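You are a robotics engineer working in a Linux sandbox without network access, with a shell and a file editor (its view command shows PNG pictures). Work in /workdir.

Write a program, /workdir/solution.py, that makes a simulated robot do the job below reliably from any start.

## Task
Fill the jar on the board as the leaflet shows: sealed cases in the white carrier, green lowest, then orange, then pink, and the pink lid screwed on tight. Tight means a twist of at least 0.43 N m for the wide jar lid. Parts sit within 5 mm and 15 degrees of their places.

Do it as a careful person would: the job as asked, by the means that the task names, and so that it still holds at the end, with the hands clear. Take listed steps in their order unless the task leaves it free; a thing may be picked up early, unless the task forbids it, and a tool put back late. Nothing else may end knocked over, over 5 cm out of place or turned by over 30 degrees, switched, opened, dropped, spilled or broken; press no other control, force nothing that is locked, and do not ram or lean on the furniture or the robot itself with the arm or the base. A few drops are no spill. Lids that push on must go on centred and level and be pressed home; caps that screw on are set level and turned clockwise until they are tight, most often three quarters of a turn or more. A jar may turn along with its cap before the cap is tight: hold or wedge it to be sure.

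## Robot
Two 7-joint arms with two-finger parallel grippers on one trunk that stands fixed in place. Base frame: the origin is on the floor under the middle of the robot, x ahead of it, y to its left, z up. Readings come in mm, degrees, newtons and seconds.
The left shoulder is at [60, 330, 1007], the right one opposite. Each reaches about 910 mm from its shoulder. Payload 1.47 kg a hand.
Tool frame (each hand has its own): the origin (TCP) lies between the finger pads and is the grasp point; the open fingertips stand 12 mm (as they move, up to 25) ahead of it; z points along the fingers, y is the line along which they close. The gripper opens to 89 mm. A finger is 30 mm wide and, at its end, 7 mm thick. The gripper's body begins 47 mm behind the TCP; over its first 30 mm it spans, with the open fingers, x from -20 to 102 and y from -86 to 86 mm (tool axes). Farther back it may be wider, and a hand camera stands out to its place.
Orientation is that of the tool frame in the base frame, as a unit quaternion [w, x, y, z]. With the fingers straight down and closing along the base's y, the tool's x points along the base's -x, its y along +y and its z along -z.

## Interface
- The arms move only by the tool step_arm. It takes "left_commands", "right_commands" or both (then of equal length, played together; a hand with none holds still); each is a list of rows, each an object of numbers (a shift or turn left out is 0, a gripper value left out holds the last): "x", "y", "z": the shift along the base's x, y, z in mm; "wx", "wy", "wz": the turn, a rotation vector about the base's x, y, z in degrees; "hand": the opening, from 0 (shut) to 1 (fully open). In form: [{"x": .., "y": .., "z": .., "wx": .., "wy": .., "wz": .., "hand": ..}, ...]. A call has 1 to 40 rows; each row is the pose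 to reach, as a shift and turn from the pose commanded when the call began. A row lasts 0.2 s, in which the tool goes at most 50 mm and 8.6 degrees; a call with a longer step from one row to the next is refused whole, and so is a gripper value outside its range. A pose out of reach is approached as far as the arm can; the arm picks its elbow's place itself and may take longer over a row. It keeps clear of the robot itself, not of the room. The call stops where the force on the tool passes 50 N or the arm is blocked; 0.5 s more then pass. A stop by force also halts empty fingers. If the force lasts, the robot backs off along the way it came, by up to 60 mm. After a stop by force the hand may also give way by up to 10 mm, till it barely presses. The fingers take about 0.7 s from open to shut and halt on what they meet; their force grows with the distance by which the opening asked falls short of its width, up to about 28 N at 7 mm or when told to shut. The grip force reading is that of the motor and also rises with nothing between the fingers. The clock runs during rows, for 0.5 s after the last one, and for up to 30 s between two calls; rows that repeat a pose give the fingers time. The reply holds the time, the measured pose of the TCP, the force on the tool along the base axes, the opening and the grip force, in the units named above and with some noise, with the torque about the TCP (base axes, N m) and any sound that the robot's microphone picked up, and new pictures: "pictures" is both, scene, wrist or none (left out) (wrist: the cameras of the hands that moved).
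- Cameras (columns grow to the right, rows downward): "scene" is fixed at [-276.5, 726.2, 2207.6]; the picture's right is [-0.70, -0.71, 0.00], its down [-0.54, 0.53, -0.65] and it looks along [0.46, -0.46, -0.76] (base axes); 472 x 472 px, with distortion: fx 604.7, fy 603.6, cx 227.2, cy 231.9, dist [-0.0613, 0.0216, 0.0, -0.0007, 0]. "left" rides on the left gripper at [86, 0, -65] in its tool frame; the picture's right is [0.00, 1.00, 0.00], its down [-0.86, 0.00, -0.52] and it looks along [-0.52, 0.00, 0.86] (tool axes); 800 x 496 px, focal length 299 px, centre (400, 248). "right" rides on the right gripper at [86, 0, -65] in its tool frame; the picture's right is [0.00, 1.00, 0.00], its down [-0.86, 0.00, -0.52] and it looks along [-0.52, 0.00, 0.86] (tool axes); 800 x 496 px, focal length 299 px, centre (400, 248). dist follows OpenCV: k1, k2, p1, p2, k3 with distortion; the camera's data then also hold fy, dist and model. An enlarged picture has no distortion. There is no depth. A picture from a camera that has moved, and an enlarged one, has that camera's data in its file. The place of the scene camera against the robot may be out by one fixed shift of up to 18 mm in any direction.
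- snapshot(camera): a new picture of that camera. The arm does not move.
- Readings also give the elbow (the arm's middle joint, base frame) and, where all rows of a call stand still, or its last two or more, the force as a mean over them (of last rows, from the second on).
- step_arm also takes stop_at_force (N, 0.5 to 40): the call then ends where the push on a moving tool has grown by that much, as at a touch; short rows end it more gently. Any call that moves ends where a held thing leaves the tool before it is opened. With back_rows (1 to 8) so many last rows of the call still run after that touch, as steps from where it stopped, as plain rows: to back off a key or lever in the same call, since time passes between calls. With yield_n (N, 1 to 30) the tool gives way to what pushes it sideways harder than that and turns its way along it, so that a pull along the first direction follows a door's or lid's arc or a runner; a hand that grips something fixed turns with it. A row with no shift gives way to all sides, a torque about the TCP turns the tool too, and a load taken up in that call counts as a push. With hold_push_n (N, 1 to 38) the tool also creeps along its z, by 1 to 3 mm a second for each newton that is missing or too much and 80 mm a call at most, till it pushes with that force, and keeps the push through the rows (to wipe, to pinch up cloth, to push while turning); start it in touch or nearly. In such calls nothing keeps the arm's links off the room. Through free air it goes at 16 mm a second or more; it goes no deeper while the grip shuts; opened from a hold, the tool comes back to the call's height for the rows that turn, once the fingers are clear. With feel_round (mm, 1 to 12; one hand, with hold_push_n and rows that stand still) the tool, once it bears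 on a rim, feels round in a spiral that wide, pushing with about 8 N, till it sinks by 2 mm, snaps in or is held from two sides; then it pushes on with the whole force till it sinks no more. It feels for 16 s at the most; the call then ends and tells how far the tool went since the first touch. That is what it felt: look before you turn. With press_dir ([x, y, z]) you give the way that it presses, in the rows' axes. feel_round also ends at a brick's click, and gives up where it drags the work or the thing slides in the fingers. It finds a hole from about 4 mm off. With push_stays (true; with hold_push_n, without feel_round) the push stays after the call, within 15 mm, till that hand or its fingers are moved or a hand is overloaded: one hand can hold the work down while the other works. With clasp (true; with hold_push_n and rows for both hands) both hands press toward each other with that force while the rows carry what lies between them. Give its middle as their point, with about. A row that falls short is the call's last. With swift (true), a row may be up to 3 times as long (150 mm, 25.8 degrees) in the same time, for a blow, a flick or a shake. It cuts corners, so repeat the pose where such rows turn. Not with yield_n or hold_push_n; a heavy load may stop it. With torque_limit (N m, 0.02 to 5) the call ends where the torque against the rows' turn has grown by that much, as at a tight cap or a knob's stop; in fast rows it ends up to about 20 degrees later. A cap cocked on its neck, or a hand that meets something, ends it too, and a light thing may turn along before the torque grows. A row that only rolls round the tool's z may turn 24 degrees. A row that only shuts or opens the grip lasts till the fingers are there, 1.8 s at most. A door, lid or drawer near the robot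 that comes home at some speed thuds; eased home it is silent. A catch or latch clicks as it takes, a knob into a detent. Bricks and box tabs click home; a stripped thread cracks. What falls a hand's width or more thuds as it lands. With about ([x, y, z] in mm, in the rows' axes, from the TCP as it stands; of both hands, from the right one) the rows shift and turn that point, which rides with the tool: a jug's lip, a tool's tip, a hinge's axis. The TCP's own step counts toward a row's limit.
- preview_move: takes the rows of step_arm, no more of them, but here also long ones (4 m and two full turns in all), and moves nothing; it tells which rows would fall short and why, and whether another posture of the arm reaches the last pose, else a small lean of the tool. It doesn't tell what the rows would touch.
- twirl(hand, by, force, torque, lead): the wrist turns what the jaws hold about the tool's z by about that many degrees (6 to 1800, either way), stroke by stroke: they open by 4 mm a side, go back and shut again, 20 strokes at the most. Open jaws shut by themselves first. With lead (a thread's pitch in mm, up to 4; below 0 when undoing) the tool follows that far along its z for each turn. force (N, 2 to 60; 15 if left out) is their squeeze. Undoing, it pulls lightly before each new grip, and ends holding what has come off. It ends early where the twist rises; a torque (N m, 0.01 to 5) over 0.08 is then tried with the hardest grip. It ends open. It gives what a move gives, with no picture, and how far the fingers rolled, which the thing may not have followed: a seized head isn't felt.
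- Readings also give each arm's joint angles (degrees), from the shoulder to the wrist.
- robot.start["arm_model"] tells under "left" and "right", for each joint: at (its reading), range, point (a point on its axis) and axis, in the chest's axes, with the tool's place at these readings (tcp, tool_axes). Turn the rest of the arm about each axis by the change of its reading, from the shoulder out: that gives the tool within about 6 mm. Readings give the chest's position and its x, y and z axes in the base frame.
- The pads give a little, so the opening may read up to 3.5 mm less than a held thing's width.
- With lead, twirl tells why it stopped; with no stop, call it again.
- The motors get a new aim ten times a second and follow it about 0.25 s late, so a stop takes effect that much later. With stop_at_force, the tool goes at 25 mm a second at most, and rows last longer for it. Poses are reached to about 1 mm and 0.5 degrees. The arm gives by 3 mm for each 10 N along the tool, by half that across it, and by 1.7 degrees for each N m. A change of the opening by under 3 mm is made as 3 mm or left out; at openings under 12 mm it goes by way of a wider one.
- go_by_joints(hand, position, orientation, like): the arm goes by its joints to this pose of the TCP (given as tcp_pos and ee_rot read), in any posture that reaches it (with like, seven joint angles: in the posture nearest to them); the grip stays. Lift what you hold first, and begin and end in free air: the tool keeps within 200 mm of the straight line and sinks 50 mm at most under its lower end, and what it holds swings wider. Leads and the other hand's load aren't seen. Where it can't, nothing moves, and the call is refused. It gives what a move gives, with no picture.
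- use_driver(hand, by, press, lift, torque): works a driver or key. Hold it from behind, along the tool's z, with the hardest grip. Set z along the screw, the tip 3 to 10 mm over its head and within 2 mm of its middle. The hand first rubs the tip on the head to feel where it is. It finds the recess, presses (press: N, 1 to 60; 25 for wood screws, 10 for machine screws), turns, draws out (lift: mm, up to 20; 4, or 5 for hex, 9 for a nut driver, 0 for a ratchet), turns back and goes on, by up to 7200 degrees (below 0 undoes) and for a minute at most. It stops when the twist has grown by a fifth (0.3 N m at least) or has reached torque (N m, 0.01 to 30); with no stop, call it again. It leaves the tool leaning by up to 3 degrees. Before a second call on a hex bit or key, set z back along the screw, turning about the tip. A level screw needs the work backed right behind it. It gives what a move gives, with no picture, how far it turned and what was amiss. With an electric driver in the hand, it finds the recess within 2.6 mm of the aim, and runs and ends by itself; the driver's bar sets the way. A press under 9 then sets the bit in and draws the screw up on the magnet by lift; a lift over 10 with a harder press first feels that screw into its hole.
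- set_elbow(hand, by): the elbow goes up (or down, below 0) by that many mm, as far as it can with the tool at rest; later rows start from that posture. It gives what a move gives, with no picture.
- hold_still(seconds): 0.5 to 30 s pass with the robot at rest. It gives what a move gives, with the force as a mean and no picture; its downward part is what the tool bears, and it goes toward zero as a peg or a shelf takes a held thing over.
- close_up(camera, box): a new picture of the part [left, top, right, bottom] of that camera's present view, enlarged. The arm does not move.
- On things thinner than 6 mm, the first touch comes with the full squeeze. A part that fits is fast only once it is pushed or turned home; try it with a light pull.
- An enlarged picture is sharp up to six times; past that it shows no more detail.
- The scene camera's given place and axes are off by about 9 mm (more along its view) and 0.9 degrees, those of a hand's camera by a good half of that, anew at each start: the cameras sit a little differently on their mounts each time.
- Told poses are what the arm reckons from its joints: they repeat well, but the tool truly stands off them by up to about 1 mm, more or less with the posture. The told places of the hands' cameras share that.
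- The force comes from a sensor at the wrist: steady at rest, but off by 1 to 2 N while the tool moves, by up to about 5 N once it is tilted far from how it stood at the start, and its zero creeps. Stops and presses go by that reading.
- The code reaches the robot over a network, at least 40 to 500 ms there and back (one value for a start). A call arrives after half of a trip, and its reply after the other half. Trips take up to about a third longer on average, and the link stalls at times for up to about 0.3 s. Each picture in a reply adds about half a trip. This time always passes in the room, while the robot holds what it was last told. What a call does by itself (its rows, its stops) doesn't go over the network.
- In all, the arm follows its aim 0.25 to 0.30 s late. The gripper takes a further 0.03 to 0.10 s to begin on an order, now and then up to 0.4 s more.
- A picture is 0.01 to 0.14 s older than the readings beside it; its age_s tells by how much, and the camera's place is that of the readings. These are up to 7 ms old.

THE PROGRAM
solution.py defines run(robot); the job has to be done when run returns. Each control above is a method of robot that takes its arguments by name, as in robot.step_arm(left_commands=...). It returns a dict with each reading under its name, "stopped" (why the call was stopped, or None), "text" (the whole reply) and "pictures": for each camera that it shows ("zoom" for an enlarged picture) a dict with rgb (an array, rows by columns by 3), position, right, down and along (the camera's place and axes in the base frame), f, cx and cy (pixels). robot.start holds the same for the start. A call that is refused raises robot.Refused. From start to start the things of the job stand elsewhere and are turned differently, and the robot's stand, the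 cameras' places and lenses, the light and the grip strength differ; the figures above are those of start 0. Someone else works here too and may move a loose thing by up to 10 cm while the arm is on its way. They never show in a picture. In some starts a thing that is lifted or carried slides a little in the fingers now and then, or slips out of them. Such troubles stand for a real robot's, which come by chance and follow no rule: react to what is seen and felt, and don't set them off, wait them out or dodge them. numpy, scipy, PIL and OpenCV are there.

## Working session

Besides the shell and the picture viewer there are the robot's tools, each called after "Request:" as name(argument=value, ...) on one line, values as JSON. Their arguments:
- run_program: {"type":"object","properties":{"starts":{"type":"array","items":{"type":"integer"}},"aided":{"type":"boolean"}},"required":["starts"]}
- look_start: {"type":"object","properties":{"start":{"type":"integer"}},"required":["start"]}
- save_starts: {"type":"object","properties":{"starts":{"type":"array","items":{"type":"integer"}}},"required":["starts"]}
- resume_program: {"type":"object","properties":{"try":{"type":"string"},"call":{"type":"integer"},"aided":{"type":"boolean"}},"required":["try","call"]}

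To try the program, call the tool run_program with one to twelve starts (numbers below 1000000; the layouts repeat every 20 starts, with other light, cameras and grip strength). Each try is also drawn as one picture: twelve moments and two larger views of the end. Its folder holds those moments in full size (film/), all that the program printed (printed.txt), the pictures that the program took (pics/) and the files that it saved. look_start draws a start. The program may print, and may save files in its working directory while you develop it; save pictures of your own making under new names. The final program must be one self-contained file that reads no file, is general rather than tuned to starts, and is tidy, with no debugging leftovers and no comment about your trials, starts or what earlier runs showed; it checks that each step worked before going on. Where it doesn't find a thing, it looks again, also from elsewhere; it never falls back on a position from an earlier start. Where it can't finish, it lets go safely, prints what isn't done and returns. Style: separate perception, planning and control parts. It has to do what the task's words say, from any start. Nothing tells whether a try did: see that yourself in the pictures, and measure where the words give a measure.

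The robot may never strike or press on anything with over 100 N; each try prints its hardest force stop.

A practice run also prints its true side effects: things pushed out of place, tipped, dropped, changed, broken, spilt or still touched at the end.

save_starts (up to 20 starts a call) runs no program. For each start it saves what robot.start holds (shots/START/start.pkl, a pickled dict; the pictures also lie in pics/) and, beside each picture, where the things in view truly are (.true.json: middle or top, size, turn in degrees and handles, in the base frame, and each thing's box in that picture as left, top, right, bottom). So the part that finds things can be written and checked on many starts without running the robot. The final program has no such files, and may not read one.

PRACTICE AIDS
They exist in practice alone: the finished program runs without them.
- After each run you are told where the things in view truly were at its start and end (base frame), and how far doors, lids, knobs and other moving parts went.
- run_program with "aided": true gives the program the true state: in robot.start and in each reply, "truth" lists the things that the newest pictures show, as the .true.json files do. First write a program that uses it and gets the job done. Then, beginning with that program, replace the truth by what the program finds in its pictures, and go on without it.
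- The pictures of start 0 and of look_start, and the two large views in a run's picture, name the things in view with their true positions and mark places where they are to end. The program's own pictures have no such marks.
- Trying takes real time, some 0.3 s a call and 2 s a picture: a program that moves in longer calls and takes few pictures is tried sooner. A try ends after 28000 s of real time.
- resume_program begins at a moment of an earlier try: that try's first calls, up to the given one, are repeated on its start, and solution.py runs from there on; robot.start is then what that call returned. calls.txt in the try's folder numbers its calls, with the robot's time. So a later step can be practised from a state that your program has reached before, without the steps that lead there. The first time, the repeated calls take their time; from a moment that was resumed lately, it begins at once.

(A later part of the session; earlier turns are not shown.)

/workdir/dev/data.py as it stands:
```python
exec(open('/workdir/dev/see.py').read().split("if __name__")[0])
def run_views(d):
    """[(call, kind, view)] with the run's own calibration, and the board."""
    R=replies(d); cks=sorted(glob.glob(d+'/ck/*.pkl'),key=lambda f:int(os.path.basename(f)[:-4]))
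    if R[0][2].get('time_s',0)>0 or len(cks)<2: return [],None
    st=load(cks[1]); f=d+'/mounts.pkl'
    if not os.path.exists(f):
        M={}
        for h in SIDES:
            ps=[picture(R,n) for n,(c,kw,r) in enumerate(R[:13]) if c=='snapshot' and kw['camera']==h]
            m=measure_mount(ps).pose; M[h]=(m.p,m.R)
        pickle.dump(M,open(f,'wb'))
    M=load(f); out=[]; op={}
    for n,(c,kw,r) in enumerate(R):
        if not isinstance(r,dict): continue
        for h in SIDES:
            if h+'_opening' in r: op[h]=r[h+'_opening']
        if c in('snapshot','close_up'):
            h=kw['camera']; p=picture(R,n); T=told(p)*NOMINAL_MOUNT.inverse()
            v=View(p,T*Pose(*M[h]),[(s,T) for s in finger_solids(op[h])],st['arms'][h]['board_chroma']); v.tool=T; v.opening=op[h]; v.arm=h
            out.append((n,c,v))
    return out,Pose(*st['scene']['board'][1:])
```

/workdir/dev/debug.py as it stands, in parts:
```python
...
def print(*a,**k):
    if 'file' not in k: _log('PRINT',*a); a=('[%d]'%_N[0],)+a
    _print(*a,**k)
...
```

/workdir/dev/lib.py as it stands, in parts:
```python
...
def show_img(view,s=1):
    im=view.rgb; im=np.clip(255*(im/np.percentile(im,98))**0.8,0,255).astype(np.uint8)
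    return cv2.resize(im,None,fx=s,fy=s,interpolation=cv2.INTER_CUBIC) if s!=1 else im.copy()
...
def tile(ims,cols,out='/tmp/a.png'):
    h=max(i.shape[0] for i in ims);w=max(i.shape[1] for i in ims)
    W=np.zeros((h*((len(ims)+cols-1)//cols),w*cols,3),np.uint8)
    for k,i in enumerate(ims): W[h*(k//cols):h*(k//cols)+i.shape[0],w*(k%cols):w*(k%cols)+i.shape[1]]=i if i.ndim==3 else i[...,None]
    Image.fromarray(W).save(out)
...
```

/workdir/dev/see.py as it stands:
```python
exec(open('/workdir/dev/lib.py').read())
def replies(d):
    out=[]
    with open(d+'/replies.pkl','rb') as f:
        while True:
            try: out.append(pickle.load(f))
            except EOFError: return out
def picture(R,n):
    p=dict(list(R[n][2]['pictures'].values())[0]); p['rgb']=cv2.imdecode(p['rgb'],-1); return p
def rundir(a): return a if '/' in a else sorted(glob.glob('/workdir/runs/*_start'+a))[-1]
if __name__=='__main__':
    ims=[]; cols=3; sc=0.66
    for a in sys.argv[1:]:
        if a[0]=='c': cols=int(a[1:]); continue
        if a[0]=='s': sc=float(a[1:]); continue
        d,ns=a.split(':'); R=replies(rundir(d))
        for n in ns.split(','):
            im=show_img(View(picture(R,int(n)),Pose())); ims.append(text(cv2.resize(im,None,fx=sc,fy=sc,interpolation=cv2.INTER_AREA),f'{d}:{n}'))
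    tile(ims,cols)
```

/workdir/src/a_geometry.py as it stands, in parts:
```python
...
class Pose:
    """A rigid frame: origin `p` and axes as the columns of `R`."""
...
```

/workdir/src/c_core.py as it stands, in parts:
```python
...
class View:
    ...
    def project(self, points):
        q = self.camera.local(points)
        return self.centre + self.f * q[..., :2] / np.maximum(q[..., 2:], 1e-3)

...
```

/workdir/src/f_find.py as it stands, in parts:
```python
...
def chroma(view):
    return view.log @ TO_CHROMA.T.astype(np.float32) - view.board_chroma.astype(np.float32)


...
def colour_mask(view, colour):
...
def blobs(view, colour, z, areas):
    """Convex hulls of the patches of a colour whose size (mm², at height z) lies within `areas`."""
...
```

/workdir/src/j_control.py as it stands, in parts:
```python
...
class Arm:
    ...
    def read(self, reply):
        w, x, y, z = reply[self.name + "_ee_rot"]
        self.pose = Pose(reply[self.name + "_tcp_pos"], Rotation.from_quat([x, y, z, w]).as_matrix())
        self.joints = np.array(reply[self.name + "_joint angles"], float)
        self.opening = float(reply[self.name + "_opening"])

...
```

```bash
cd /workdir; grep -v drift runs/020_start300/log.txt | cut -c1-200 | grep -B9 -A3 "has shifted"; echo; grep -v drift runs/020_start308/log.txt | cut -c1-200 | grep -B22 -A1 "same place" | head -70
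```

```text
[136 212.6]    plan case_move 0.1s ('left', 'pink', '[573.5 144.8 769.9] yaw -125.4 tilt 0.0', 'grip', 0, 'bay', 0, 'goal', '[605.6  11.2 813.8] yaw 179.7 tilt 0.0')
[137 215.8] l step  [575.9 148.3 823.8] err [ 0.   0.3  0.4 -0.2 -0.2  0. ] open 44.9 F [0.4, -0.2, 0.4] T [0.05, 0.05, -0.01] j7 -105  
[138 215.8]    fit ['pink'] sup 0.84 [573.5 144.9 769.5] yaw -125.4 tilt 0.4 moved [-0.   0.1 -0.5  0.3 -0.2 -0. ]
[139 216.8] l step  [576.1 148.  811.2] err [ 0.3 -0.2  0.2 -0.2 -0.2  0.1] open 44.9 F [0.0, -0.2, 0.0] T [0.02, 0.0, -0.01] j7 -105  
[140 218.3] l step touch [576.3 147.9 792.5] err [ 0.5 -0.3 -0.5 -0.2 -0.2  0.1] open 44.9 F [0.3, 0.0, 0.4] T [0.03, 0.03, 0.01] j7 -105  
[141 219.3] l step  [576.2 148.  792.5] err [ 0.4 -0.2 -0.5 -0.2 -0.2  0.1] open 34.7 F [0.0, -0.1, 0.4] T [0.03, 0.0, 0.0] j7 -105  
[142 221.1] l step  [575.4 148.8 925.6] err [-0.5  0.8 -0.2 -0.  -0.2  0. ] open 34.7 F [0.1, -0.2, -0.2] T [0.06, 0.03, 0.0] j7 -105  
[143 222.9] l go_b  [609.9  11.4 925.9] err [ 0.3  0.3  0.1 -0.1 -0.2 -0.1] open 34.7 F [0.0, -0.4, -0.2] T [0.07, -0.01, -0.01] j7 -150  
[144 222.9]    fit ['pink'] sup 0.86 [ 1.5  0.  22.9] yaw 142.0 tilt 179.4 moved [-2.5  0.  -0.6 -0.2 -0.6 -0.1]
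[144 222.9] PRINT Trouble: the pink case has shifted in the fingers.
[144 222.9] ===== recover
[145 228.9] l go_b  [494.5   8.6 925.8] err [-0.5 -0.1 -0.   0.1 -0.1 -0.1] open 34.7 F [0.4, 0.0, 0.1] T [0.02, 0.04, 0.0] j7 96  
[146 230.5] l step  [495.1   8.4 803.3] err [ 0.2 -0.   0.5 -0.1 -0.3 -0.1] open 34.7 F [0.3, -0.1, 0.1] T [0.0, 0.05, -0.01] j7 96  
--
[190 305.9]    plan case_move 0.1s ('left', 'pink', '[459.9 268.9 769.6] yaw -78.3 tilt 0.0', 'grip', 0, 'bay', 2, 'goal', '[648.1  35.4 812.9] yaw 59.4 tilt 0.0')
[191 308.9] l step  [459.2 272.8 822.4] err [ 0.1  0.  -0.7 -0.   0.2 -0.3] open 44.9 F [0.0, 0.0, 0.1] T [0.03, 0.01, 0.01] j7 -71  
[192 308.9]    fit ['pink'] sup 0.85 [459.7 268.8 769.6] yaw -78.3 tilt 0.3 moved [-0.2 -0.1 -0.1  0.3  0.  -0. ]
[193 309.9] l step  [458.6 273.1 811.1] err [-0.3  0.4  0.  -0.1 -0.1 -0.2] open 44.9 F [-0.1, -0.1, -0.2] T [0.03, -0.03, 0.01] j7 -71  
[194 311.4] l step touch [458.7 272.9 792.8] err [-0.2  0.2 -0.3 -0.1 -0.1 -0.2] open 44.9 F [0.2, -0.4, -0.1] T [0.08, 0.02, -0.01] j7 -71  
[195 312.6] l step  [458.7 272.9 792.8] err [-0.2  0.2 -0.3 -0.1 -0.1 -0.2] open 35.4 F [0.4, -0.3, 0.0] T [0.08, 0.05, -0.01] j7 -71  
[196 314.4] l step  [458.4 272.8 925.4] err [-0.7  0.  -0.1 -0.2 -0.  -0.3] open 35.4 F [0.2, -0.1, -0.3] T [0.03, 0.03, -0.02] j7 -70  
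[197 318.4] l go_b  [646.4  31.8 925.2] err [ 0.3 -0.2 -0.3 -0.1  0.2  0.1] open 35.4 F [0.0, -0.1, -0.3] T [0.02, 0.01, -0.01] j7 86  
[198 318.4]    fit ['pink'] sup 0.70 [ 1.2 -0.  23. ] yaw -136.6 tilt 179.4 moved [-2.8 -0.  -0.5  0.2 -0.6 -0.3]
[198 318.4] PRINT Trouble: the pink case has shifted in the fingers.
[198 318.4] ===== recover
[199 320.4] l go_b  [492.1   9.7 925.5] err [-0.2  0.2 -0.  -0.1  0.1 -0.3] open 35.4 F [0.1, -0.1, 0.0] T [0.03, 0.0, -0.01] j7 96  
[200 322.1] l step  [492.1   9.7 802.8] err [ 0.   0.3  0.1 -0.2  0.2 -0.2] open 35.4 F [0.1, -0.4, -0.1] T [0.07, 0.02, 0.0] j7 97  

[189 349.9] l step  [ 387.1  140.  1009.9] err [-0.2  0.1 -0.1 -0.1  0.1  0.2] open 88.8 F [-0.1, 1.2, 0.2] T [-0.15, 0.0, 0.03] j7 -159  
[190 349.9]    spot lid sup 0.77 [ 421.1 -201.   760.2] yaw 0.0 tilt 0.6 rested [ 421.2 -201.2  760. ] 
[190 349.9]    spot pink sup 0.19 [ 589.7 -205.3  796.3] yaw -146.6 tilt 0.2 rested [ 624.4 -250.7  758.1] seal -0.22
[190 349.9]    spot pink sup 0.59 [534.6 205.7 750.5] yaw -125.4 tilt 20.0 rested [526.1 203.6 763.9] seal 0.29
[190 349.9]    plan case_move 0.1s ('left', 'pink', '[526.1 203.6 763.9] yaw -125.4 tilt 20.0', 'grip', 1, 'bay', 2, 'goal', '[452.   35.2 813.9] yaw 60.2 tilt 0.0')
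[191 353.1] l go_b  [529.5 206.8 924.7] err [ 0.5 -0.  -0.3  0.1  0.1 -0. ] open 88.8 F [0.0, 0.7, 0.2] T [-0.09, 0.0, 0.0] j7 -111  
[192 354.6] l step  [529.3 206.5 924.7] err [ 0.3 -0.3 -0.3  0.1 -0.1 -0.1] open 45.2 F [-0.2, 0.7, 0.0] T [-0.09, -0.02, 0.0] j7 -111  
[193 354.6]    spot pink sup 0.34 [531.9 218.1 727.9] yaw 172.6 tilt 164.4 rested [523.7 206.2 767.5] seal 0.00
[194 357.5] l go_b  [ 387.5  139.6 1010. ] err [ 0.2 -0.3 -0.   0.2 -0.2 -0.3] open 45.2 F [-0.1, 1.3, 0.2] T [-0.17, 0.0, 0.03] j7 -159  
[195 358.9] l step  [ 387.4  139.7 1010. ] err [ 0.1 -0.2 -0.   0.1 -0.  -0.2] open 88.8 F [0.0, 1.1, 0.0] T [-0.14, 0.01, 0.02] j7 -159  
[196 358.9]    spot lid sup 0.76 [ 421.2 -201.   760.1] yaw 0.0 tilt 0.6 rested [ 421.2 -201.1  760. ] 
[196 358.9]    spot pink sup 0.19 [ 586.8 -201.5  799.1] yaw -144.9 tilt 0.3 rested [ 624.1 -250.   758.1] seal -0.23
[196 358.9]    spot pink sup 0.52 [536.6 206.4 747.6] yaw -126.4 tilt 21.4 rested [526.2 203.7 764.1] seal 0.25
[196 358.9]    plan case_move 0.1s ('left', 'pink', '[526.2 203.7 764.1] yaw -126.4 tilt 21.4', 'grip', 1, 'bay', 2, 'goal', '[452.   35.2 813.9] yaw 60.2 tilt 0.0')
[197 362.1] l go_b  [529.6 207.3 925. ] err [ 0.4  0.5 -0.   0.1  0.1  0.2] open 88.8 F [0.2, 0.6, -0.3] T [-0.09, 0.02, 0.0] j7 -112  
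[198 363.4] l step  [529.1 207.2 924.9] err [-0.1  0.4 -0.1  0.1  0.1  0.2] open 44.8 F [0.2, 0.8, -0.2] T [-0.11, 0.04, -0.01] j7 -112  
[199 363.4]    spot pink sup 0.34 [532.1 218.4 726. ] yaw -175.1 tilt 166.2 rested [523.2 206.1 768.2] seal 0.00
[200 366.5] l go_b  [ 386.6  139.5 1009.9] err [-0.7 -0.4 -0.1 -0.1 -0.1  0.2] open 44.8 F [0.1, 1.0, 0.1] T [-0.13, 0.04, 0.02] j7 -159  
[201 367.9] l step  [ 387.1  139.9 1009.7] err [-0.2 -0.  -0.3 -0.1 -0.1  0.1] open 88.8 F [0.1, 1.2, -0.1] T [-0.15, 0.03, 0.02] j7 -159  
[202 367.9]    spot lid sup 0.76 [ 420.8 -201.   759.8] yaw -0.0 tilt 0.6 rested [ 420.8 -200.8  760. ] 
[202 367.9]    spot pink sup 0.18 [ 588.2 -205.2  796.4] yaw -151.4 tilt 0.3 rested [ 622.9 -250.7  758.1] seal -0.11
[202 367.9]    spot pink sup 0.55 [536.5 204.9 747.7] yaw -128.0 tilt 18.7 rested [526.4 202.4 763.6] seal 0.39
[202 367.9] PRINT Trouble: the pink case is not seen in the same place twice.
[202 367.9] ===== recover
--
[216 401.6] l step  [ 387.8  139.6 1010.4] err [-0.1 -0.3  0.1 -0.1  0.1 -0.1] open 88.4 F [0.0, 0.9, 0.1] T [-0.11, 0.01, 0.03] j7 -159  
[217 401.6]    spot lid sup 0.76 [ 421.  -201.3  759.8] yaw -0.0 tilt 0.5 rested [ 420.8 -200.8  760.3] 
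[217 401.6]    spot pink sup 0.22 [ 588.8 -205.7  795. ] yaw -156.8 tilt 0.5 rested [ 621.7 -248.9  758.4] seal -0.18
[217 401.6]    spot pink sup 0.56 [534.5 204.9 750. ] yaw -124.4 tilt 18.4 rested [525.8 202.7 763.8] seal 0.35
[217 401.6]    plan case_move 0.1s ('left', 'pink', '[525.8 202.7 763.8] yaw -124.4 tilt 18.4', 'grip', 1, 'bay', 2, 'goal', '[453.2  34.1 812.8] yaw 60.2 tilt 0.0')
[218 404.8] l go_b  [528.3 206.4 925.4] err [-0.3  0.2  0.1  0.1  0.1  0.4] open 88.4 F [0.1, 0.8, 0.2] T [-0.12, 0.01, -0.01] j7 -110  
[219 406.2] l step  [528.3 206.1 925.5] err [-0.3 -0.1  0.2  0.1  0.1  0.2] open 45.2 F [-0.2, 0.7, 0.0] T [-0.09, -0.01, 0.01] j7 -110  
[220 406.2]    spot pink sup 0.34 [532.3 219.7 723.7] yaw 175.9 tilt 166.1 rested [523.3 206.2 768.1] seal 0.00
[221 409.2] l go_b  [ 387.4  139.8 1010.1] err [-0.5 -0.1 -0.2  0.1 -0.2 -0.1] open 45.2 F [-0.2, 0.7, 0.1] T [-0.09, 0.0, 0.01] j7 -159  
[222 410.8] l step  [ 387.9  139.9 1010.1] err [ 0.   0.  -0.2  0.  -0.1 -0.1] open 88.4 F [0.1, 1.0, 0.2] T [-0.13, 0.02, 0.03] j7 -160  
[223 410.8]    spot lid sup 0.75 [ 421.2 -201.   760.1] yaw -0.0 tilt 0.5 rested [ 421.2 -200.8  760.3] 
[223 410.8]    spot pink sup 0.19 [ 588.9 -205.2  796.3] yaw -150.5 tilt 0.2 rested [ 623.2 -250.2  758.4] seal -0.12
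[223 410.8]    spot pink sup 0.54 [535.5 205.2 749. ] yaw -125.3 tilt 18.2 rested [526.2 202.8 763.8] seal 0.36
[223 410.8]    plan case_move 0.1s ('left', 'pink', '[526.2 202.8 763.8] yaw -125.3 tilt 18.2', 'grip', 1, 'bay', 2, 'goal', '[453.2  34.1 812.8] yaw 60.2 tilt 0.0')
[224 414.0] l go_b  [529.1 206.9 924.6] err [ 0.1  0.7 -0.7 -0.1  0.1  0.2] open 88.4 F [0.1, 0.7, -0.1] T [-0.08, 0.01, 0.0] j7 -110  
[225 415.4] l step  [528.8 206.5 925.7] err [-0.2  0.3  0.4 -0.   0.   0.1] open 45.6 F [0.0, 0.6, 0.0] T [-0.08, 0.01, 0.0] j7 -111  
[226 415.4]    spot pink sup 0.33 [532.3 219.  724.9] yaw -174.9 tilt 165.4 rested [523.3 205.9 768.4] seal 0.00
[227 418.4] l go_b  [ 387.5  139.6 1009.9] err [-0.4 -0.3 -0.4 -0.1 -0.2  0. ] open 45.6 F [-0.1, 1.0, 0.1] T [-0.13, -0.01, 0.03] j7 -160  
[228 419.8] l step  [ 387.9  139.7 1009.9] err [ 0.  -0.2 -0.4 -0.1 -0.1  0.2] open 88.8 F [-0.1, 1.1, 0.1] T [-0.15, -0.01, 0.03] j7 -159  
[229 419.8]    spot lid sup 0.77 [ 421.  -201.   760.1] yaw -0.0 tilt 0.6 rested [ 421.  -200.7  760.3] 
[229 419.8]    spot pink sup 0.20 [ 588.5 -204.   797.4] yaw -145.3 tilt 0.4 rested [ 623.9 -250.2  758.4] seal -0.26
[229 419.8]    spot pink sup 0.55 [535.  205.3 749.4] yaw -124.5 tilt 18.3 rested [525.9 203.  763.8] seal 0.39
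[229 419.8] PRINT Trouble: the pink case is not seen in the same place twice.
[229 419.8] ===== recover
```

```bash
cd /workdir; for s in 300 301 302 304 305 306 307 308; do echo == $s; grep -v drift runs/020_start$s/log.txt | grep measure_mount | tail -2 | cut -c12-100 | tr '\n' ' '; echo; grep -v drift runs/020_start$s/log.txt | grep -B1 -E "fit \['(green|orange|pink)'\].*tilt 1[67]" | grep -v '^--' | awk '{ if ($0 ~ /go_b/) {match($0,/ [lr] go_b/); a=substr($0,RSTART+1,1)} else {match($0,/moved.*/); printf "%s%s; ", a, substr($0,RSTART+5,16)} }'; echo; done
```

```text
== 300
    measure_mount sup 0.96 [-2.5  6.3  1.1] yaw 0.4 tilt 0.4     measure_mount sup 0.91 [-4.6 -3.2 -1.6] yaw -0.1 tilt 0.3 
r [ 0.2  0.   0.3; l [-2.5  0.1 -0.5; l [-1.   0.  -0.6; l [-1.3  0.  -0.4; l [-1.2 -0.  -1. ; l [-0.6  0.  -1.1; l [-2.5  0.  -0.6; l [-1.5  0.  -1. ; l [-2.2  0.1 -0.9; l [-2.8 -0.  -0.5; l [-1.4  0.1 -0.6; 
== 301
    measure_mount sup 0.92 [-7.6 -2.9 -5.9] yaw -0.1 tilt 0.1     measure_mount sup 0.91 [-7.2 -1.7  9.9] yaw -0.3 tilt 0.6 
r [ 0.   0.   0.1; r [-0.3  0.1 -0.1; l [ 0.1  0.1  0.1; l [-0.6  0.   0.6; l [-0.8 -0.1  1.1; l [-1.5  0.1 -0.3; l [ 0.   0.   0.8; l [-0.1 -0.   0.7; l [-0.2  0.  -0.5; 
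== 302
    measure_mount sup 0.93 [-1.7  0.6 -4.3] yaw -0.1 tilt 0.3     measure_mount sup 0.96 [-0.4 -2.4 -6. ] yaw 0.8 tilt 0.6 
l [ 0.7 -0.   0.7; l [-1.9 -0.1 -0.1; l [-1.3  0.   0.3; l [-0.4 -0.   0.2; l [-0.2 -0.1  0.6; l [-0.9 -0.   1.2; l [-1.7 -0.1 -0.1; r [-0.5  0.   0.5; r [-0.2 -0.  -0.9; 
== 304
    measure_mount sup 0.96 [-5.6 -1.8  3.1] yaw 0.7 tilt 0.3     measure_mount sup 0.95 [ 1.9  2.4 -2.7] yaw -0.1 tilt 0.3 
r [-0.4  0.   0.2; l [-0.6 -0.   1.1; l [-0.5  0.  -1.1; l [-0.3 -0.   0.1; l [ 0.3 -0.1  0.8; l [ 0.   0.1  0.8; l [-0.7 -0.   0.8; l [ 0.6  0.   0.8; l [ 0.4 -0.1  0. ; 
== 305
    measure_mount sup 0.90 [ 0.4  1.4 -6.7] yaw -0.4 tilt 0.5     measure_mount sup 0.89 [-6.2  0.2  0.6] yaw -0.2 tilt 0.3 
l [ 0.8  0.1  0.4; l [-0.8  0.   0.1; l [ 0.2  0.  -0.2; l [-0.4  0.   5.2; l [ 0.8  0.   0.6; l [ 0.1 -0.1 -0.2; l [-0.4  0.   1.1; l [ 0.5 -0.   0.4; l [ 0.1  0.1  0.4; 
== 306
    measure_mount sup 0.91 [-1.8 -1.3 -2.6] yaw 0.2 tilt 0.6     measure_mount sup 0.80 [ 0.4  0.1 -7.4] yaw -0.1 tilt 0.7 
r [-1.2  0.   0.4; r [ 0.5 -0.1 -0.1; l [ 1.  -0.1 -0. ; l [-0.7 -0.   0.5; l [-0.9 -0.1 -0.4; r [-0.6  0.   0.4; r [ 0.4  0.   0.3; l [-0.2 -0.1  0.6; l [-0.9  0.   0.4; 
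== 307
    measure_mount sup 0.93 [-1.1  5.8 -3.2] yaw -0.3 tilt 0.2     measure_mount sup 0.96 [-2.4  0.1  7.6] yaw 0.0 tilt 0.2 
r [-0.7  0.  -0.2; r [-0.9 -0.1 -0.1; l [-0.1 -0.   0.9; l [-0.8  0.   0. ; l [ 0.1 -0.1 -0.7; r [ 0.7  0.1 -0.7; r [-0.   0.   0. ; r [ 0.  -0.1  0.3; l [-0.1  0.   1.1; 
== 308
    measure_mount sup 0.93 [-1.   4.8 -0.9] yaw 0.4 tilt 0.6     measure_mount sup 0.95 [ 3.2  1.8 -3.3] yaw 0.1 tilt 0.8 
l [-0.5 -0.   0.2; l [-0.6 -0.   1. ; r [ 0.2  0.  -0.7; r [ 0.   0.   0.6; r [-0.9  0.   0.4; r [ 0.4  0.   0. ; l [ 0.6 -0.1  0.9; l [-0.7 -0.   0.5; l [ 0.2 -0.   0.5; 
```

```bash
cd /workdir; python3 dev/see.py 308:190,193 300:138,144 c2 s0.9
```

```text
(no output)
```

View /tmp/a.png

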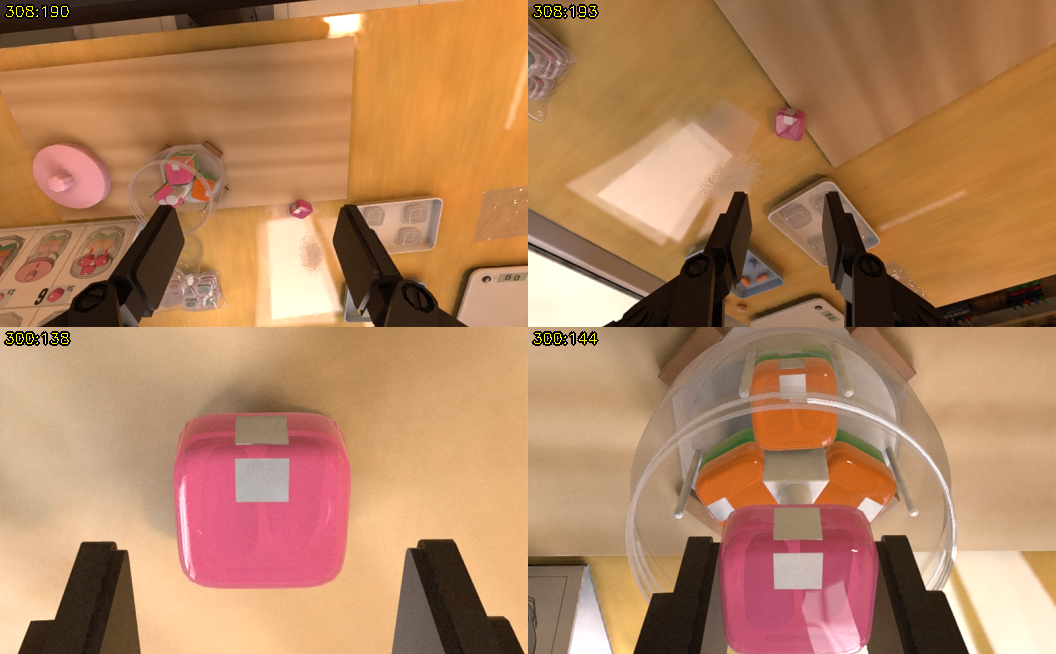

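```bash
cd /workdir; cat > /tmp/p308.py <<'E'
exec(open('/workdir/dev/data.py').read())
V,b=run_views('/workdir/runs/020_start308'); V={n:v for n,c,v in V}
ims=[]
for n in (193,199):
    v=V[n]; P=Pose([526.1,203.6,763.9])
    u=v.project(P.p); x,y=int(u[0]),int(u[1])
    im=show_img(v)[y-40:y+40,x-40:x+40]; m=colour_mask(v,'pink')[y-40:y+40,x-40:x+40].astype(np.uint8)*255
    ims+= [cv2.resize(im,None,fx=4,fy=4,interpolation=cv2.INTER_CUBIC),cv2.resize(m,None,fx=4,fy=4,interpolation=0)]
    print(n,v.board_chroma,[(h.min(0),h.max(0),m) for h,m in blobs(v,'pink',769,(450,2300))])
    c=chroma(v)[y-15:y+15:3,x-15:x+15:3]; print((c[...,0]+0.4*c[...,1])); print(c[...,1])
    break
tile(ims,4)
E
python3 /tmp/p308.py; grep -v drift runs/020_start308/log.txt | cut -c1-200 | sed -n '/^\[229/,/^\[245/p'
```

```text
193 [ 0.42 -0.42] [(array([377., 167.]), array([419., 212.]), array([523.56, 203.05, 769.  ]))]
[[ 0.62  0.67  0.75  0.54  0.59  0.57  0.45  0.42  0.87  0.91]
 [ 0.33  0.35  0.27 -0.04 -0.04  0.02  0.15  0.5   0.85  0.92]
 [ 0.37  0.34  0.22 -0.06 -0.08 -0.08 -0.07  0.16  0.34  0.49]
 [ 0.35  0.29  0.21 -0.06 -0.09 -0.08 -0.07  0.15  0.36  0.6 ]
 [ 0.32  0.31  0.24  0.03 -0.04 -0.07 -0.06  0.25  0.72  0.73]
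 [ 0.3   0.35  0.28  0.32  0.32  0.29  0.27  0.6   0.57  0.57]
 [ 0.3   0.34  0.32  0.38  0.61  0.8   0.8   0.55  0.53  0.56]
 [ 0.29  0.32  0.36  0.48  0.85  0.9   0.63  0.53  0.53  0.54]
 [ 0.28  0.33  0.54  0.86  0.89  0.8   0.53  0.54  0.54  0.53]
 [ 0.45  0.66  0.83  0.72  0.75  0.62  0.53  0.53  0.52  0.55]]
[[0.55 0.58 0.58 0.45 0.42 0.41 0.36 0.31 0.45 0.48]
 [0.49 0.5  0.46 0.35 0.34 0.36 0.38 0.47 0.59 0.57]
 [0.5  0.49 0.44 0.35 0.33 0.33 0.34 0.42 0.5  0.53]
 [0.49 0.47 0.44 0.34 0.32 0.33 0.34 0.41 0.51 0.57]
 [0.48 0.48 0.45 0.38 0.35 0.33 0.33 0.44 0.62 0.61]
 [0.47 0.5  0.47 0.49 0.49 0.46 0.44 0.54 0.55 0.54]
 [0.48 0.5  0.49 0.52 0.6  0.67 0.66 0.54 0.52 0.53]
 [0.47 0.49 0.51 0.56 0.7  0.71 0.59 0.53 0.52 0.53]
 [0.47 0.49 0.58 0.7  0.72 0.65 0.53 0.53 0.53 0.52]
 [0.53 0.6  0.67 0.62 0.63 0.58 0.53 0.52 0.52 0.53]]
[229 419.8]    spot lid sup 0.77 [ 421.  -201.   760.1] yaw -0.0 tilt 0.6 rested [ 421.  -200.7  760.3] 
[229 419.8]    spot pink sup 0.20 [ 588.5 -204.   797.4] yaw -145.3 tilt 0.4 rested [ 623.9 -250.2  758.4] seal -0.26
[229 419.8]    spot pink sup 0.55 [535.  205.3 749.4] yaw -124.5 tilt 18.3 rested [525.9 203.  763.8] seal 0.39
[229 419.8] PRINT Trouble: the pink case is not seen in the same place twice.
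[229 419.8] ===== recover
[230 428.1] l go_b  [438.9   9.8 973.6] err [ 0.1 -0.4  0.3  0.   0.3  0. ] open 88.8 F [-0.2, 0.9, 0.0] T [-0.12, -0.01, 0.01] j7 160  
[231 429.6] l step  [439.   10.  973.7] err [ 0.2 -0.2  0.4  0.   0.3  0. ] open 33.6 F [0.0, 0.8, -0.2] T [-0.11, 0.01, 0.01] j7 160  
[232 429.6]    find_carrier_in_jar sup 0.63 [0.6 0.  4.2] yaw 179.8 tilt 0.0
[232 429.6]    BAYS 2 cover 0.86 0.85 0.00 | 0: 0.9° -0.5 -1.4 z0.1 t0.2 s0.81 | 1: 0.0° -0.5 0.2 z0.1 t0.9 s0.82
[232 429.6]    fit_jar sup 0.56 [438.7  10.1 760.3] yaw 0.3 tilt 0.0
[232 429.6]    CARRIER [-0.6 -0.2  0.2] yaw -0.1 tilt 0.0 
[232 429.6] ===== pack_case
[232 429.6]    plan case_move 0.0s ('left', 'pink', '[525.9 203.  763.8] yaw -124.5 tilt 18.3', 'grip', 1, 'bay', 2, 'goal', '[453.   34.1 813. ] yaw 60.2 tilt 0.0')
[233 438.6] l go_b  [529.1 206.9 925.6] err [ 0.5  0.4  0.3 -0.2  0.1  0. ] open 33.6 F [0.0, 0.8, -0.1] T [-0.11, 0.0, 0.0] j7 -110  
[234 439.8] l step  [529.1 206.8 925.8] err [ 0.5  0.3  0.5 -0.2  0.1  0. ] open 44.8 F [0.0, 0.6, -0.1] T [-0.08, 0.0, 0.0] j7 -110  
[235 439.8]    spot pink sup 0.42 [521.4 204.8 767.4] yaw 101.3 tilt 98.9 rested [520.8 203.9 770.6] seal 0.00
[236 439.8]    spot pink sup 0.85 [523.9 202.5 765.4] yaw -129.3 tilt 22.0 rested [524.  202.7 764.8] seal 0.67
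[236 439.8]    plan case_move 0.1s ('left', 'pink', '[524.  202.7 764.8] yaw -129.3 tilt 22.0', 'grip', 1, 'bay', 2, 'goal', '[453.   34.1 813. ] yaw 60.2 tilt 0.0')
[237 443.6] l step  [547.  205.6 816. ] err [-0.5  0.2 -0.2 -0.1  0.  -0. ] open 44.8 F [0.1, 1.3, -0.2] T [-0.16, 0.04, 0.07] j7 -118  
[238 443.6]    fit ['pink'] sup 0.85 [523.7 202.  766.1] yaw -129.7 tilt 21.8 moved [-0.3 -0.8  1.3 -0.2 -0.2 -0.4]
[239 445.1] l step  [543.  204.1 806.4] err [ 0.4 -0.6 -0.   0.1  0.2  0.4] open 44.8 F [-0.2, 1.1, 0.0] T [-0.14, -0.02, 0.05] j7 -118  
[240 446.7] l step touch [535.6 204.7 789.9] err [-0.4 -0.1  0.2  0.1  0.2  0.4] open 44.8 F [0.0, 1.2, 0.2] T [-0.14, -0.01, 0.06] j7 -118  
[241 447.9] l step  [535.6 204.8 789.7] err [-0.4 -0.  -0.   0.2  0.2 -0.2] open 34.8 F [0.2, 1.3, 0.5] T [-0.13, 0.02, 0.05] j7 -119  
[242 450.1] l step  [527.1 206.  925.8] err [-0.1  0.2  0.5 -0.2  0.1 -0.1] open 34.8 F [-0.2, 0.5, 0.4] T [-0.07, -0.02, 0.01] j7 -115  
[243 455.3] l go_b  [450.8  30.5 925. ] err [-0.2 -0.1 -0.3  0.1 -0.1  0.1] open 34.8 F [0.1, 0.7, -0.2] T [-0.1, 0.03, -0.01] j7 98  
[244 455.3]    fit ['pink'] sup 0.73 [ 4.2 -0.  26.9] yaw 142.2 tilt 179.5 moved [ 0.2 -0.   0.5  0.2  0.5 -0.3]
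[244 455.3]    fit ['carrier'] sup 0.70 [438.5   9.9 765. ] yaw -179.7 tilt 0.0 moved [-0.8 -0.4  0.5 -0.  -0.   0.1]
[245 456.9] l step  [450.   30.7 899.5] err [-0.1  0.4  0.2 -0.  -0.3  0.3] open 34.8 F [0.0, 0.6, 0.0] T [-0.07, 0.01, 0.01] j7 98  
```

View /tmp/a.png

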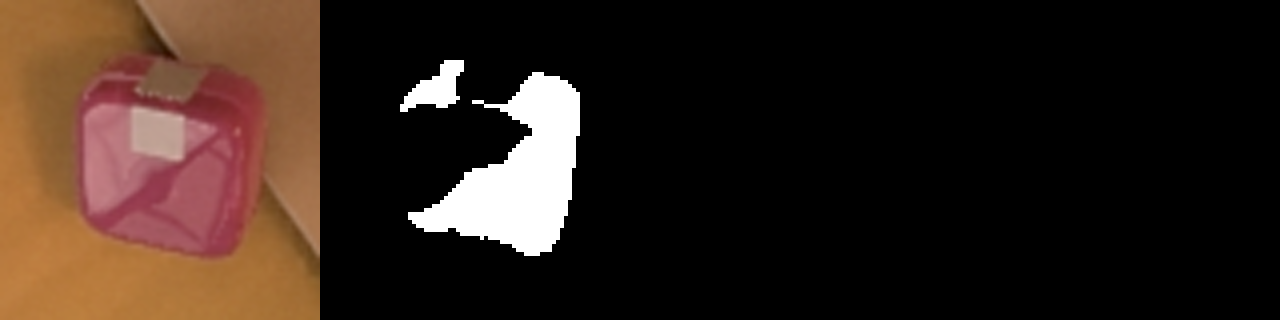

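```bash
cd /workdir; for s in 300 301 302 303 304 305 306 307 308 309; do echo -n "$s carrier: "; grep -E "fit \['carrier'\]|find_carrier_in_jar" runs/020_start$s/log.txt | grep -v "tilt 1[67]" | sed -E 's/.*(fit|in_jar).* sup 0\.([0-9]+).*/\2/' | tr '\n' ' '; echo;  echo -n "    lid: "; grep -E "fit \['lid'\]|find_lid_on_jar|spot lid" runs/020_start$s/log.txt | sed -E 's/.*(fit|on_jar|spot).* sup 0\.([0-9]+).*/\1\2/' | tr '\n' ' '; echo -n " jar: ";  grep -E "fit_jar" runs/020_start$s/log.txt | sed -E 's/.* sup 0\.([0-9]+).*/\1/' | tr '\n' ' '; echo; done; grep -l "carrier is not seen where" runs/02*/log.txt
```

```text
300 carrier: 61 60 53 57 64 70 73 72 53 58 71 66 66 64 55 49 54 60 64 56 71 70 54 59 52 
    lid: spot68 spot56 spot72 on_jar21 on_jar20 spot52 fit62 fit45 on_jar49 on_jar53  jar: 35 37 28 54 45 41 40 41 28 
301 carrier: 57 61 55 54 60 66 63 63 50 51 64 62 72 67 44 48 58 58 63 63 48 
    lid: spot69 spot56 spot61 spot60 spot53 on_jar13 spot45 fit48 fit42 on_jar47 on_jar63  jar: 39 47 32 39 38 33 
302 carrier: 26 24 72 63 53 56 63 65 74 71 54 52 65 67 73 69 49 49 63 65 71 68 69 
    lid: spot80 spot66 spot80 spot75 on_jar18 spot61 fit70 fit49 on_jar56 on_jar68  jar: 47 61 38 55 59 45 
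303 carrier: 72 68 54 56 63 65 69 72 53 56 63 66 76 74 64 83 83 18 17 17 18 18 18 17 20 
    lid: spot81 spot35 spot54  jar: 50 54 34 63 
304 carrier: 70 66 59 62 64 67 71 70 66 55 57 62 68 77 76 54 54 64 64 76 73 64 66 59 
    lid: spot77 spot64 spot69 spot63 spot60 on_jar25 on_jar26 spot58 fit62 fit62 on_jar57 on_jar63  jar: 48 51 35 60 46 45 44 51 
305 carrier: 65 61 53 55 61 67 61 60 64 65 49 51 68 66 66 65 42 45 66 65 79 74 56 
    lid: spot65 spot76 spot68 spot68 on_jar23 spot67 fit71 fit61 on_jar56 on_jar57  jar: 41 55 30 52 49 48 40 40 
306 carrier: 65 65 54 57 70 67 62 66 53 53 61 65 77 73 55 56 54 61 75 71 51 56 53 55 50 50 
    lid: spot75 spot58 spot70 spot61 spot56 spot69 spot73 spot57 spot56 spot73 spot59 spot56 on_jar23 on_jar22 on_jar24 spot54 fit63 fit47 on_jar23 spot58 fit63 fit59 on_jar60 on_jar64  jar: 36 45 41 55 33 30 31 25 30 38 
307 carrier: 67 63 57 60 58 66 75 69 55 57 67 63 79 75 46 53 56 62 77 70 51 
    lid: spot59 spot60 spot38 spot68 spot58 spot54 on_jar29 spot64 fit60 fit51 on_jar48 on_jar55  jar: 51 57 39 58 45 44 
308 carrier: 16 20 74 67 55 58 63 69 73 73 54 57 66 70 74 73 47 50 64 65 61 63 70 70 64 
    lid: spot76 spot58 spot70 spot76 spot76 spot77 spot76 spot76 spot76 spot76 spot75 spot77 on_jar18 spot67 fit68 fit58 on_jar58 on_jar67  jar: 50 60 53 61 54 56 55 46 
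309 carrier: 69 68 59 61 64 65 75 73 56 61 64 65 69 70 65 84 87 12 13 14 13 12 11 10 14 
    lid: spot69 spot59 spot64 spot62 spot69 spot68 spot69 spot69 spot70 spot69 spot68 spot69 spot69 spot69 spot69 spot70 spot69 spot70 spot69 spot70 spot69 spot69 spot68 spot69 spot69 spot69 spot69 spot69 spot68 spot69 spot69 spot69 spot68 spot69 spot69 spot68  jar: 51 60 48 61 
runs/022_start361/log.txt
runs/023_start404/log.txt
runs/023_start425/log.txt
```

```bash
cd /workdir; for d in 022_start361 023_start404 023_start425; do echo $d; grep -v drift runs/$d/log.txt | cut -c1-180 | grep -B24 "carrier is not seen where" | grep -E "^\[" | grep -E "fit|BAYS|PRINT|step|go_b" | tail -9; done
```

```text
022_start361
[111 216.7] r step  [430.7 -43.4 834.3] err [ 0.2  0.2 -0.3  0.2  0.1 -0.1] open 44.0 F [-0.2, 0.2, -0.1] T [-0.04, -0.03, 0.0] j7 -143  
[112 218.9] r step  [430.6 -43.8 910.2] err [ 0.1 -0.2 -0.2 -0.2 -0.2 -0.1] open 46.8 F [-0.2, 0.3, -0.2] T [-0.04, -0.03, -0.01] j7 -143  
[113 218.9]    fit ['carrier'] sup 0.70 [453.5 -43.5 761.1] yaw 62.3 tilt 0.0 moved [-0.5 -0.6  0.7 -0.  -0.   0.7]
[114 222.1] r step  [432.9 -41.1 813.8] err [-0.4  0.1 -0.4 -0.2 -0.1 -0.3] open 46.8 F [0.0, 0.3, 0.0] T [-0.02, -0.01, 0.0] j7 -143  
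[115 223.4] r step  [432.9 -41.2 813.9] err [-0.4  0.  -0.3 -0.2 -0.2  0.2] open 36.9 F [-0.2, 0.2, 0.3] T [-0.04, -0.01, -0.01] j7 -143  
[116 225.7] r step  [429.8 -44.8 837.4] err [-0.2 -0.4  0.2 -0.1  0.1  0.2] open 36.9 F [-0.1, 0.2, -0.1] T [-0.02, 0.0, -0.01] j7 -144  
[117 227.4] r step  [429.8 -44.6 836.7] err [-0.2 -0.2 -0.5 -0.1  0.1  0.2] open 65.7 F [-0.5, 0.3, 0.4] T [-0.03, -0.08, -0.01] j7 -144  
[118 229.6] r step  [430.1 -44.8 910.7] err [ 0.1 -0.4  0.3  0.  -0.1  0.1] open 46.5 F [0.3, 0.3, 0.2] T [-0.02, 0.05, -0.01] j7 -145  
[119 229.6]    fit ['carrier'] sup 0.27 [452.1 -44.6 760.3] yaw 63.0 tilt 0.0 moved [-1.3 -1.1 -0.1  0.  -0.   0.7]
023_start404
[ 88 143.2] r step  [331.6   5.8 816.8] err [-0.3  0.  -0.1 -0.   0.2  0. ] open 50.0 F [0.7, 0.0, 0.0] T [0.02, 0.09, -0.01] j7 -130  
[ 89 144.4] r step  [331.5   5.7 816.9] err [-0.4 -0.1  0.  -0.   0.2  0. ] open 34.7 F [0.6, -0.1, 0.0] T [0.02, 0.09, -0.01] j7 -130  
[ 90 146.2] r step  [330.2   6.6 911.5] err [-0.4 -0.4 -0.1  0.1  0.1  0.1] open 34.7 F [0.5, 0.4, -0.1] T [-0.06, 0.07, -0.02] j7 -132  
[ 91 146.2]    fit ['orange'] sup 0.91 [ 2.4 -0.  24.9] yaw -170.1 tilt 179.6 moved [-1.6 -0.  -0.1  0.  -0.4 -0.2]
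[ 91 146.2]    fit ['carrier'] sup 0.63 [354.9   8.1 761.6] yaw 62.5 tilt 0.0 moved [0.9 0.3 0.  0.  0.  0.4]
[ 92 149.0] r step  [329.8   8.  833.6] err [ 0.1 -0.4  0.1  0.2  0.   0. ] open 34.7 F [0.7, 0.4, -0.2] T [-0.06, 0.09, -0.01] j7 -142  
[ 93 150.3] r step  [329.8   8.  833.8] err [ 0.1 -0.4  0.3  0.2  0.   0. ] open 40.1 F [0.6, 0.5, -0.2] T [-0.07, 0.08, -0.01] j7 -142  
[ 94 152.2] r step  [330.2   7.3 911.9] err [-0.4  0.3  0.3  0.2 -0.1  0. ] open 50.0 F [0.3, 0.5, -0.3] T [-0.06, 0.04, -0.02] j7 -132  
[ 95 152.2]    fit ['carrier'] sup 0.19 [354.8   8.4 761.6] yaw 62.9 tilt 0.0 moved [-0.2  0.3 -0.  -0.  -0.   0.4]
023_start425
[ 49 102.0] l step  [280.3  60.9 815.9] err [-0.2 -0.4 -0.  -0.1  0.2 -0.1] open 49.9 F [0.3, 0.2, 0.3] T [-0.03, 0.05, 0.01] j7 -130  
[ 50 103.1] l step  [280.2  61.6 815.8] err [-0.3  0.3 -0.1 -0.2  0.1 -0.1] open 35.3 F [-0.2, -0.1, 0.5] T [0.02, -0.04, 0.0] j7 -130  
[ 51 104.8] l step  [281.   61.  910.5] err [-0.4  0.4 -0.1 -0.1  0.2 -0.1] open 35.3 F [-0.2, 0.5, -0.1] T [-0.06, -0.03, 0.0] j7 -130  
[ 52 104.8]    fit ['orange'] sup 0.91 [ 2.8  0.  24.5] yaw 122.2 tilt 179.3 moved [-1.2  0.  -0.5 -0.3 -0.6 -0.2]
[ 52 104.8]    fit ['carrier'] sup 0.59 [304.9  60.8 760.7] yaw 59.4 tilt 0.0 moved [-0.   0.2  0.1  0.   0.  -0.5]
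[ 53 107.5] l step  [280.5  61.5 831.9] err [-0.1 -0.1 -0.2 -0.2  0.1 -0. ] open 35.3 F [-0.3, 0.4, 0.1] T [-0.05, -0.06, 0.01] j7 -143  
[ 54 108.6] l step  [280.4  61.6 831.9] err [-0.2  0.  -0.2 -0.1 -0.  -0. ] open 40.0 F [0.1, 0.2, 0.1] T [-0.02, 0.01, 0.0] j7 -143  
[ 55 110.5] l step  [281.7  60.6 910.4] err [ 0.3 -0.  -0.2 -0.2  0.   0.2] open 49.9 F [0.2, 0.3, 0.2] T [-0.04, 0.02, 0.01] j7 -130  
[ 56 110.5]    fit ['carrier'] sup 0.23 [305.4  60.7 760.5] yaw 59.3 tilt 0.0 moved [ 0.5 -0.1 -0.2 -0.  -0.  -0.1]
```

```bash
cd /workdir; python3 dev/see.py 404:91,95 425:52,56 361:113,119 c2 s0.7; sed -n 1,60p exp/odrop2.py
```

```text
# depth, gap of the tips over the seat's top, opening, pitch, roll, inset
VARIANTS=[(10,8.2,39.2,0,0,4),(10,13,50,0,0,4),(6,8.2,39.2,0,0,4),(6,13,50,0,0,4),(4.5,8.2,39.2,0,0,4),(4.5,11,46,0,0,4),(6,10.4,44,0,0,4),(10,13,65,0,0,4)]
DURATION=3000
def RESUME(robot):
    job=Job(_Proxy(robot,robot.start)); job.survey(); sc=job.scene; P=job.planner; Z=sc.board.p[2]
    t0=_time.time()
    car=job.search('carrier')[0]; job.hover_for(next(P.holds(car,job.arm_order()))); job.gauge_carrier(job.arm.look_at(car.middle,66),car); car.pose=car.pose.at_height(Z)
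    up=lambda t,h=Z+150: t.at_height(h)
    st={}
    def planner(layer):
        def plan(cases):
            for a in ([st['arm']] if st else job.arm_order()):
                for c in cases:
                    for g in ([BAY_GRIPS[0]] if layer==0 else [BAY_GRIPS[0],BAY_GRIPS[2]]):
                        for b in ([st['bay']] if st else BAYS):
                            seat=car.pose*case_seat(layer,b)
                            j=job.chains[a].solve(seat*g); h=P.hover(a,CASE,g,seat,0)
                            if j is None or abs(j[6])>160 or not P.reaches(a,seat*g,h): continue
                            if not P.clear([seat*g],hand_wires(46),3,but=car): continue
                            if P.can_take(a,c,g,c.pose): return Move(a,c,g,seat,b)
        return plan
    for layer in (0,1):
        for attempt in range(4):
            try: m=job.take(LAYERS[layer],planner(layer)); break
            except Trouble as t: print('trouble',t); job.get_clear()
        st.update(arm=m.arm,bay=m.bay); arm=job.arm; hover=job.bring(m.goal)
        view=arm.look_at(car.middle,66); job.gauge_grip(view); job.gauge_carrier(view.behind(arm.held.solids),car); car.pose=car.pose.at_height(Z)
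        tool=(car.pose*case_seat(layer,m.bay)*arm.grip); tool=tool.at_height(max(tool.p[2]+0.7,Z+54))
        arm.glide(tool.shifted(60*UP),tool); arm.release(39.2); arm.glide(hover)
    bay=st['bay']; side=0 if m.grip is BAY_GRIPS[0] else 180; arm.set_opening(50); rng=np.random.default_rng(int(Z*100)); v=None; fails=0
    def seen(view,layer):
        job.gauge_carrier(view,car); car.pose=car.pose.at_height(Z)
        _depth[0]+=1; f=find_seated(view.behind(car.solids).within(car.pose),LAYERS[layer],case_seat(layer,bay)); _depth[0]-=1
        return f,case_seat(layer,bay).inverse()*f.pose
    while True:
        sc.packed={(1,bay):Fit(case_seat(1,bay),1)}
        f,d=seen(arm.look_at(car.pose.apply(30*UP),62),1)
        if v is not None: _log('DROP %.1f %.1f %.1f  %.1f %.1f %.1f %.2f  %.1f %.1f %.1f %.2f'%(*v,e.yaw,*e.p[:2],fg.support,d.yaw,*d.p[:2],f.support))
        if f.support<0.45 or _time.time()-t0>DURATION: return
        seat=car.pose*case_seat(1,bay); g=grip_at(CASE,[-4,0,CASE_HEIGHT/2-8.5],side); x=min(d.p[0],2.5)
        tool=seat*Pose.level([x,d.p[1]*0.7,0],d.yaw*0.7)*g; g2=Pose(g.p+[x-d.p[0],0,0],g.R)
        arm.glide(tool.shifted(25*UP),tool)
        try:
            arm.seize(Thing('orange',seat),g2); arm.glide(tool.shifted(30*UP),up(seat*g))
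            view=arm.look_at(car.pose.apply(50*UP),70); job.gauge_grip(view)
            sc.packed={(0,bay):Fit(case_seat(0,bay),1)}; fg,e=seen(view.behind(arm.held.solids),0)
            v=rng.uniform(-13,13),rng.uniform(-1.2,0.8),rng.uniform(-1.3,1.3)
            goal=car.pose*case_seat(1,bay)*Pose.level([v[1],v[2],16.7],v[0])*arm.grip
            arm.glide(goal.shifted(30*UP),goal.shifted(5*UP),goal,goal)
        except Trouble as t:
            print(t); fails+=1; v=None
            if fails>3 or arm.held: return
            arm.set_opening(50); arm.glide(up(tool)); continue
        arm.release(40)
        rows=arm.rows([up(seat*g)],28.0); rows[arm.name+'_commands'][-1]['hand']=50/FULL_OPENING
        arm.command('step_arm',up(seat*g),**rows)
```

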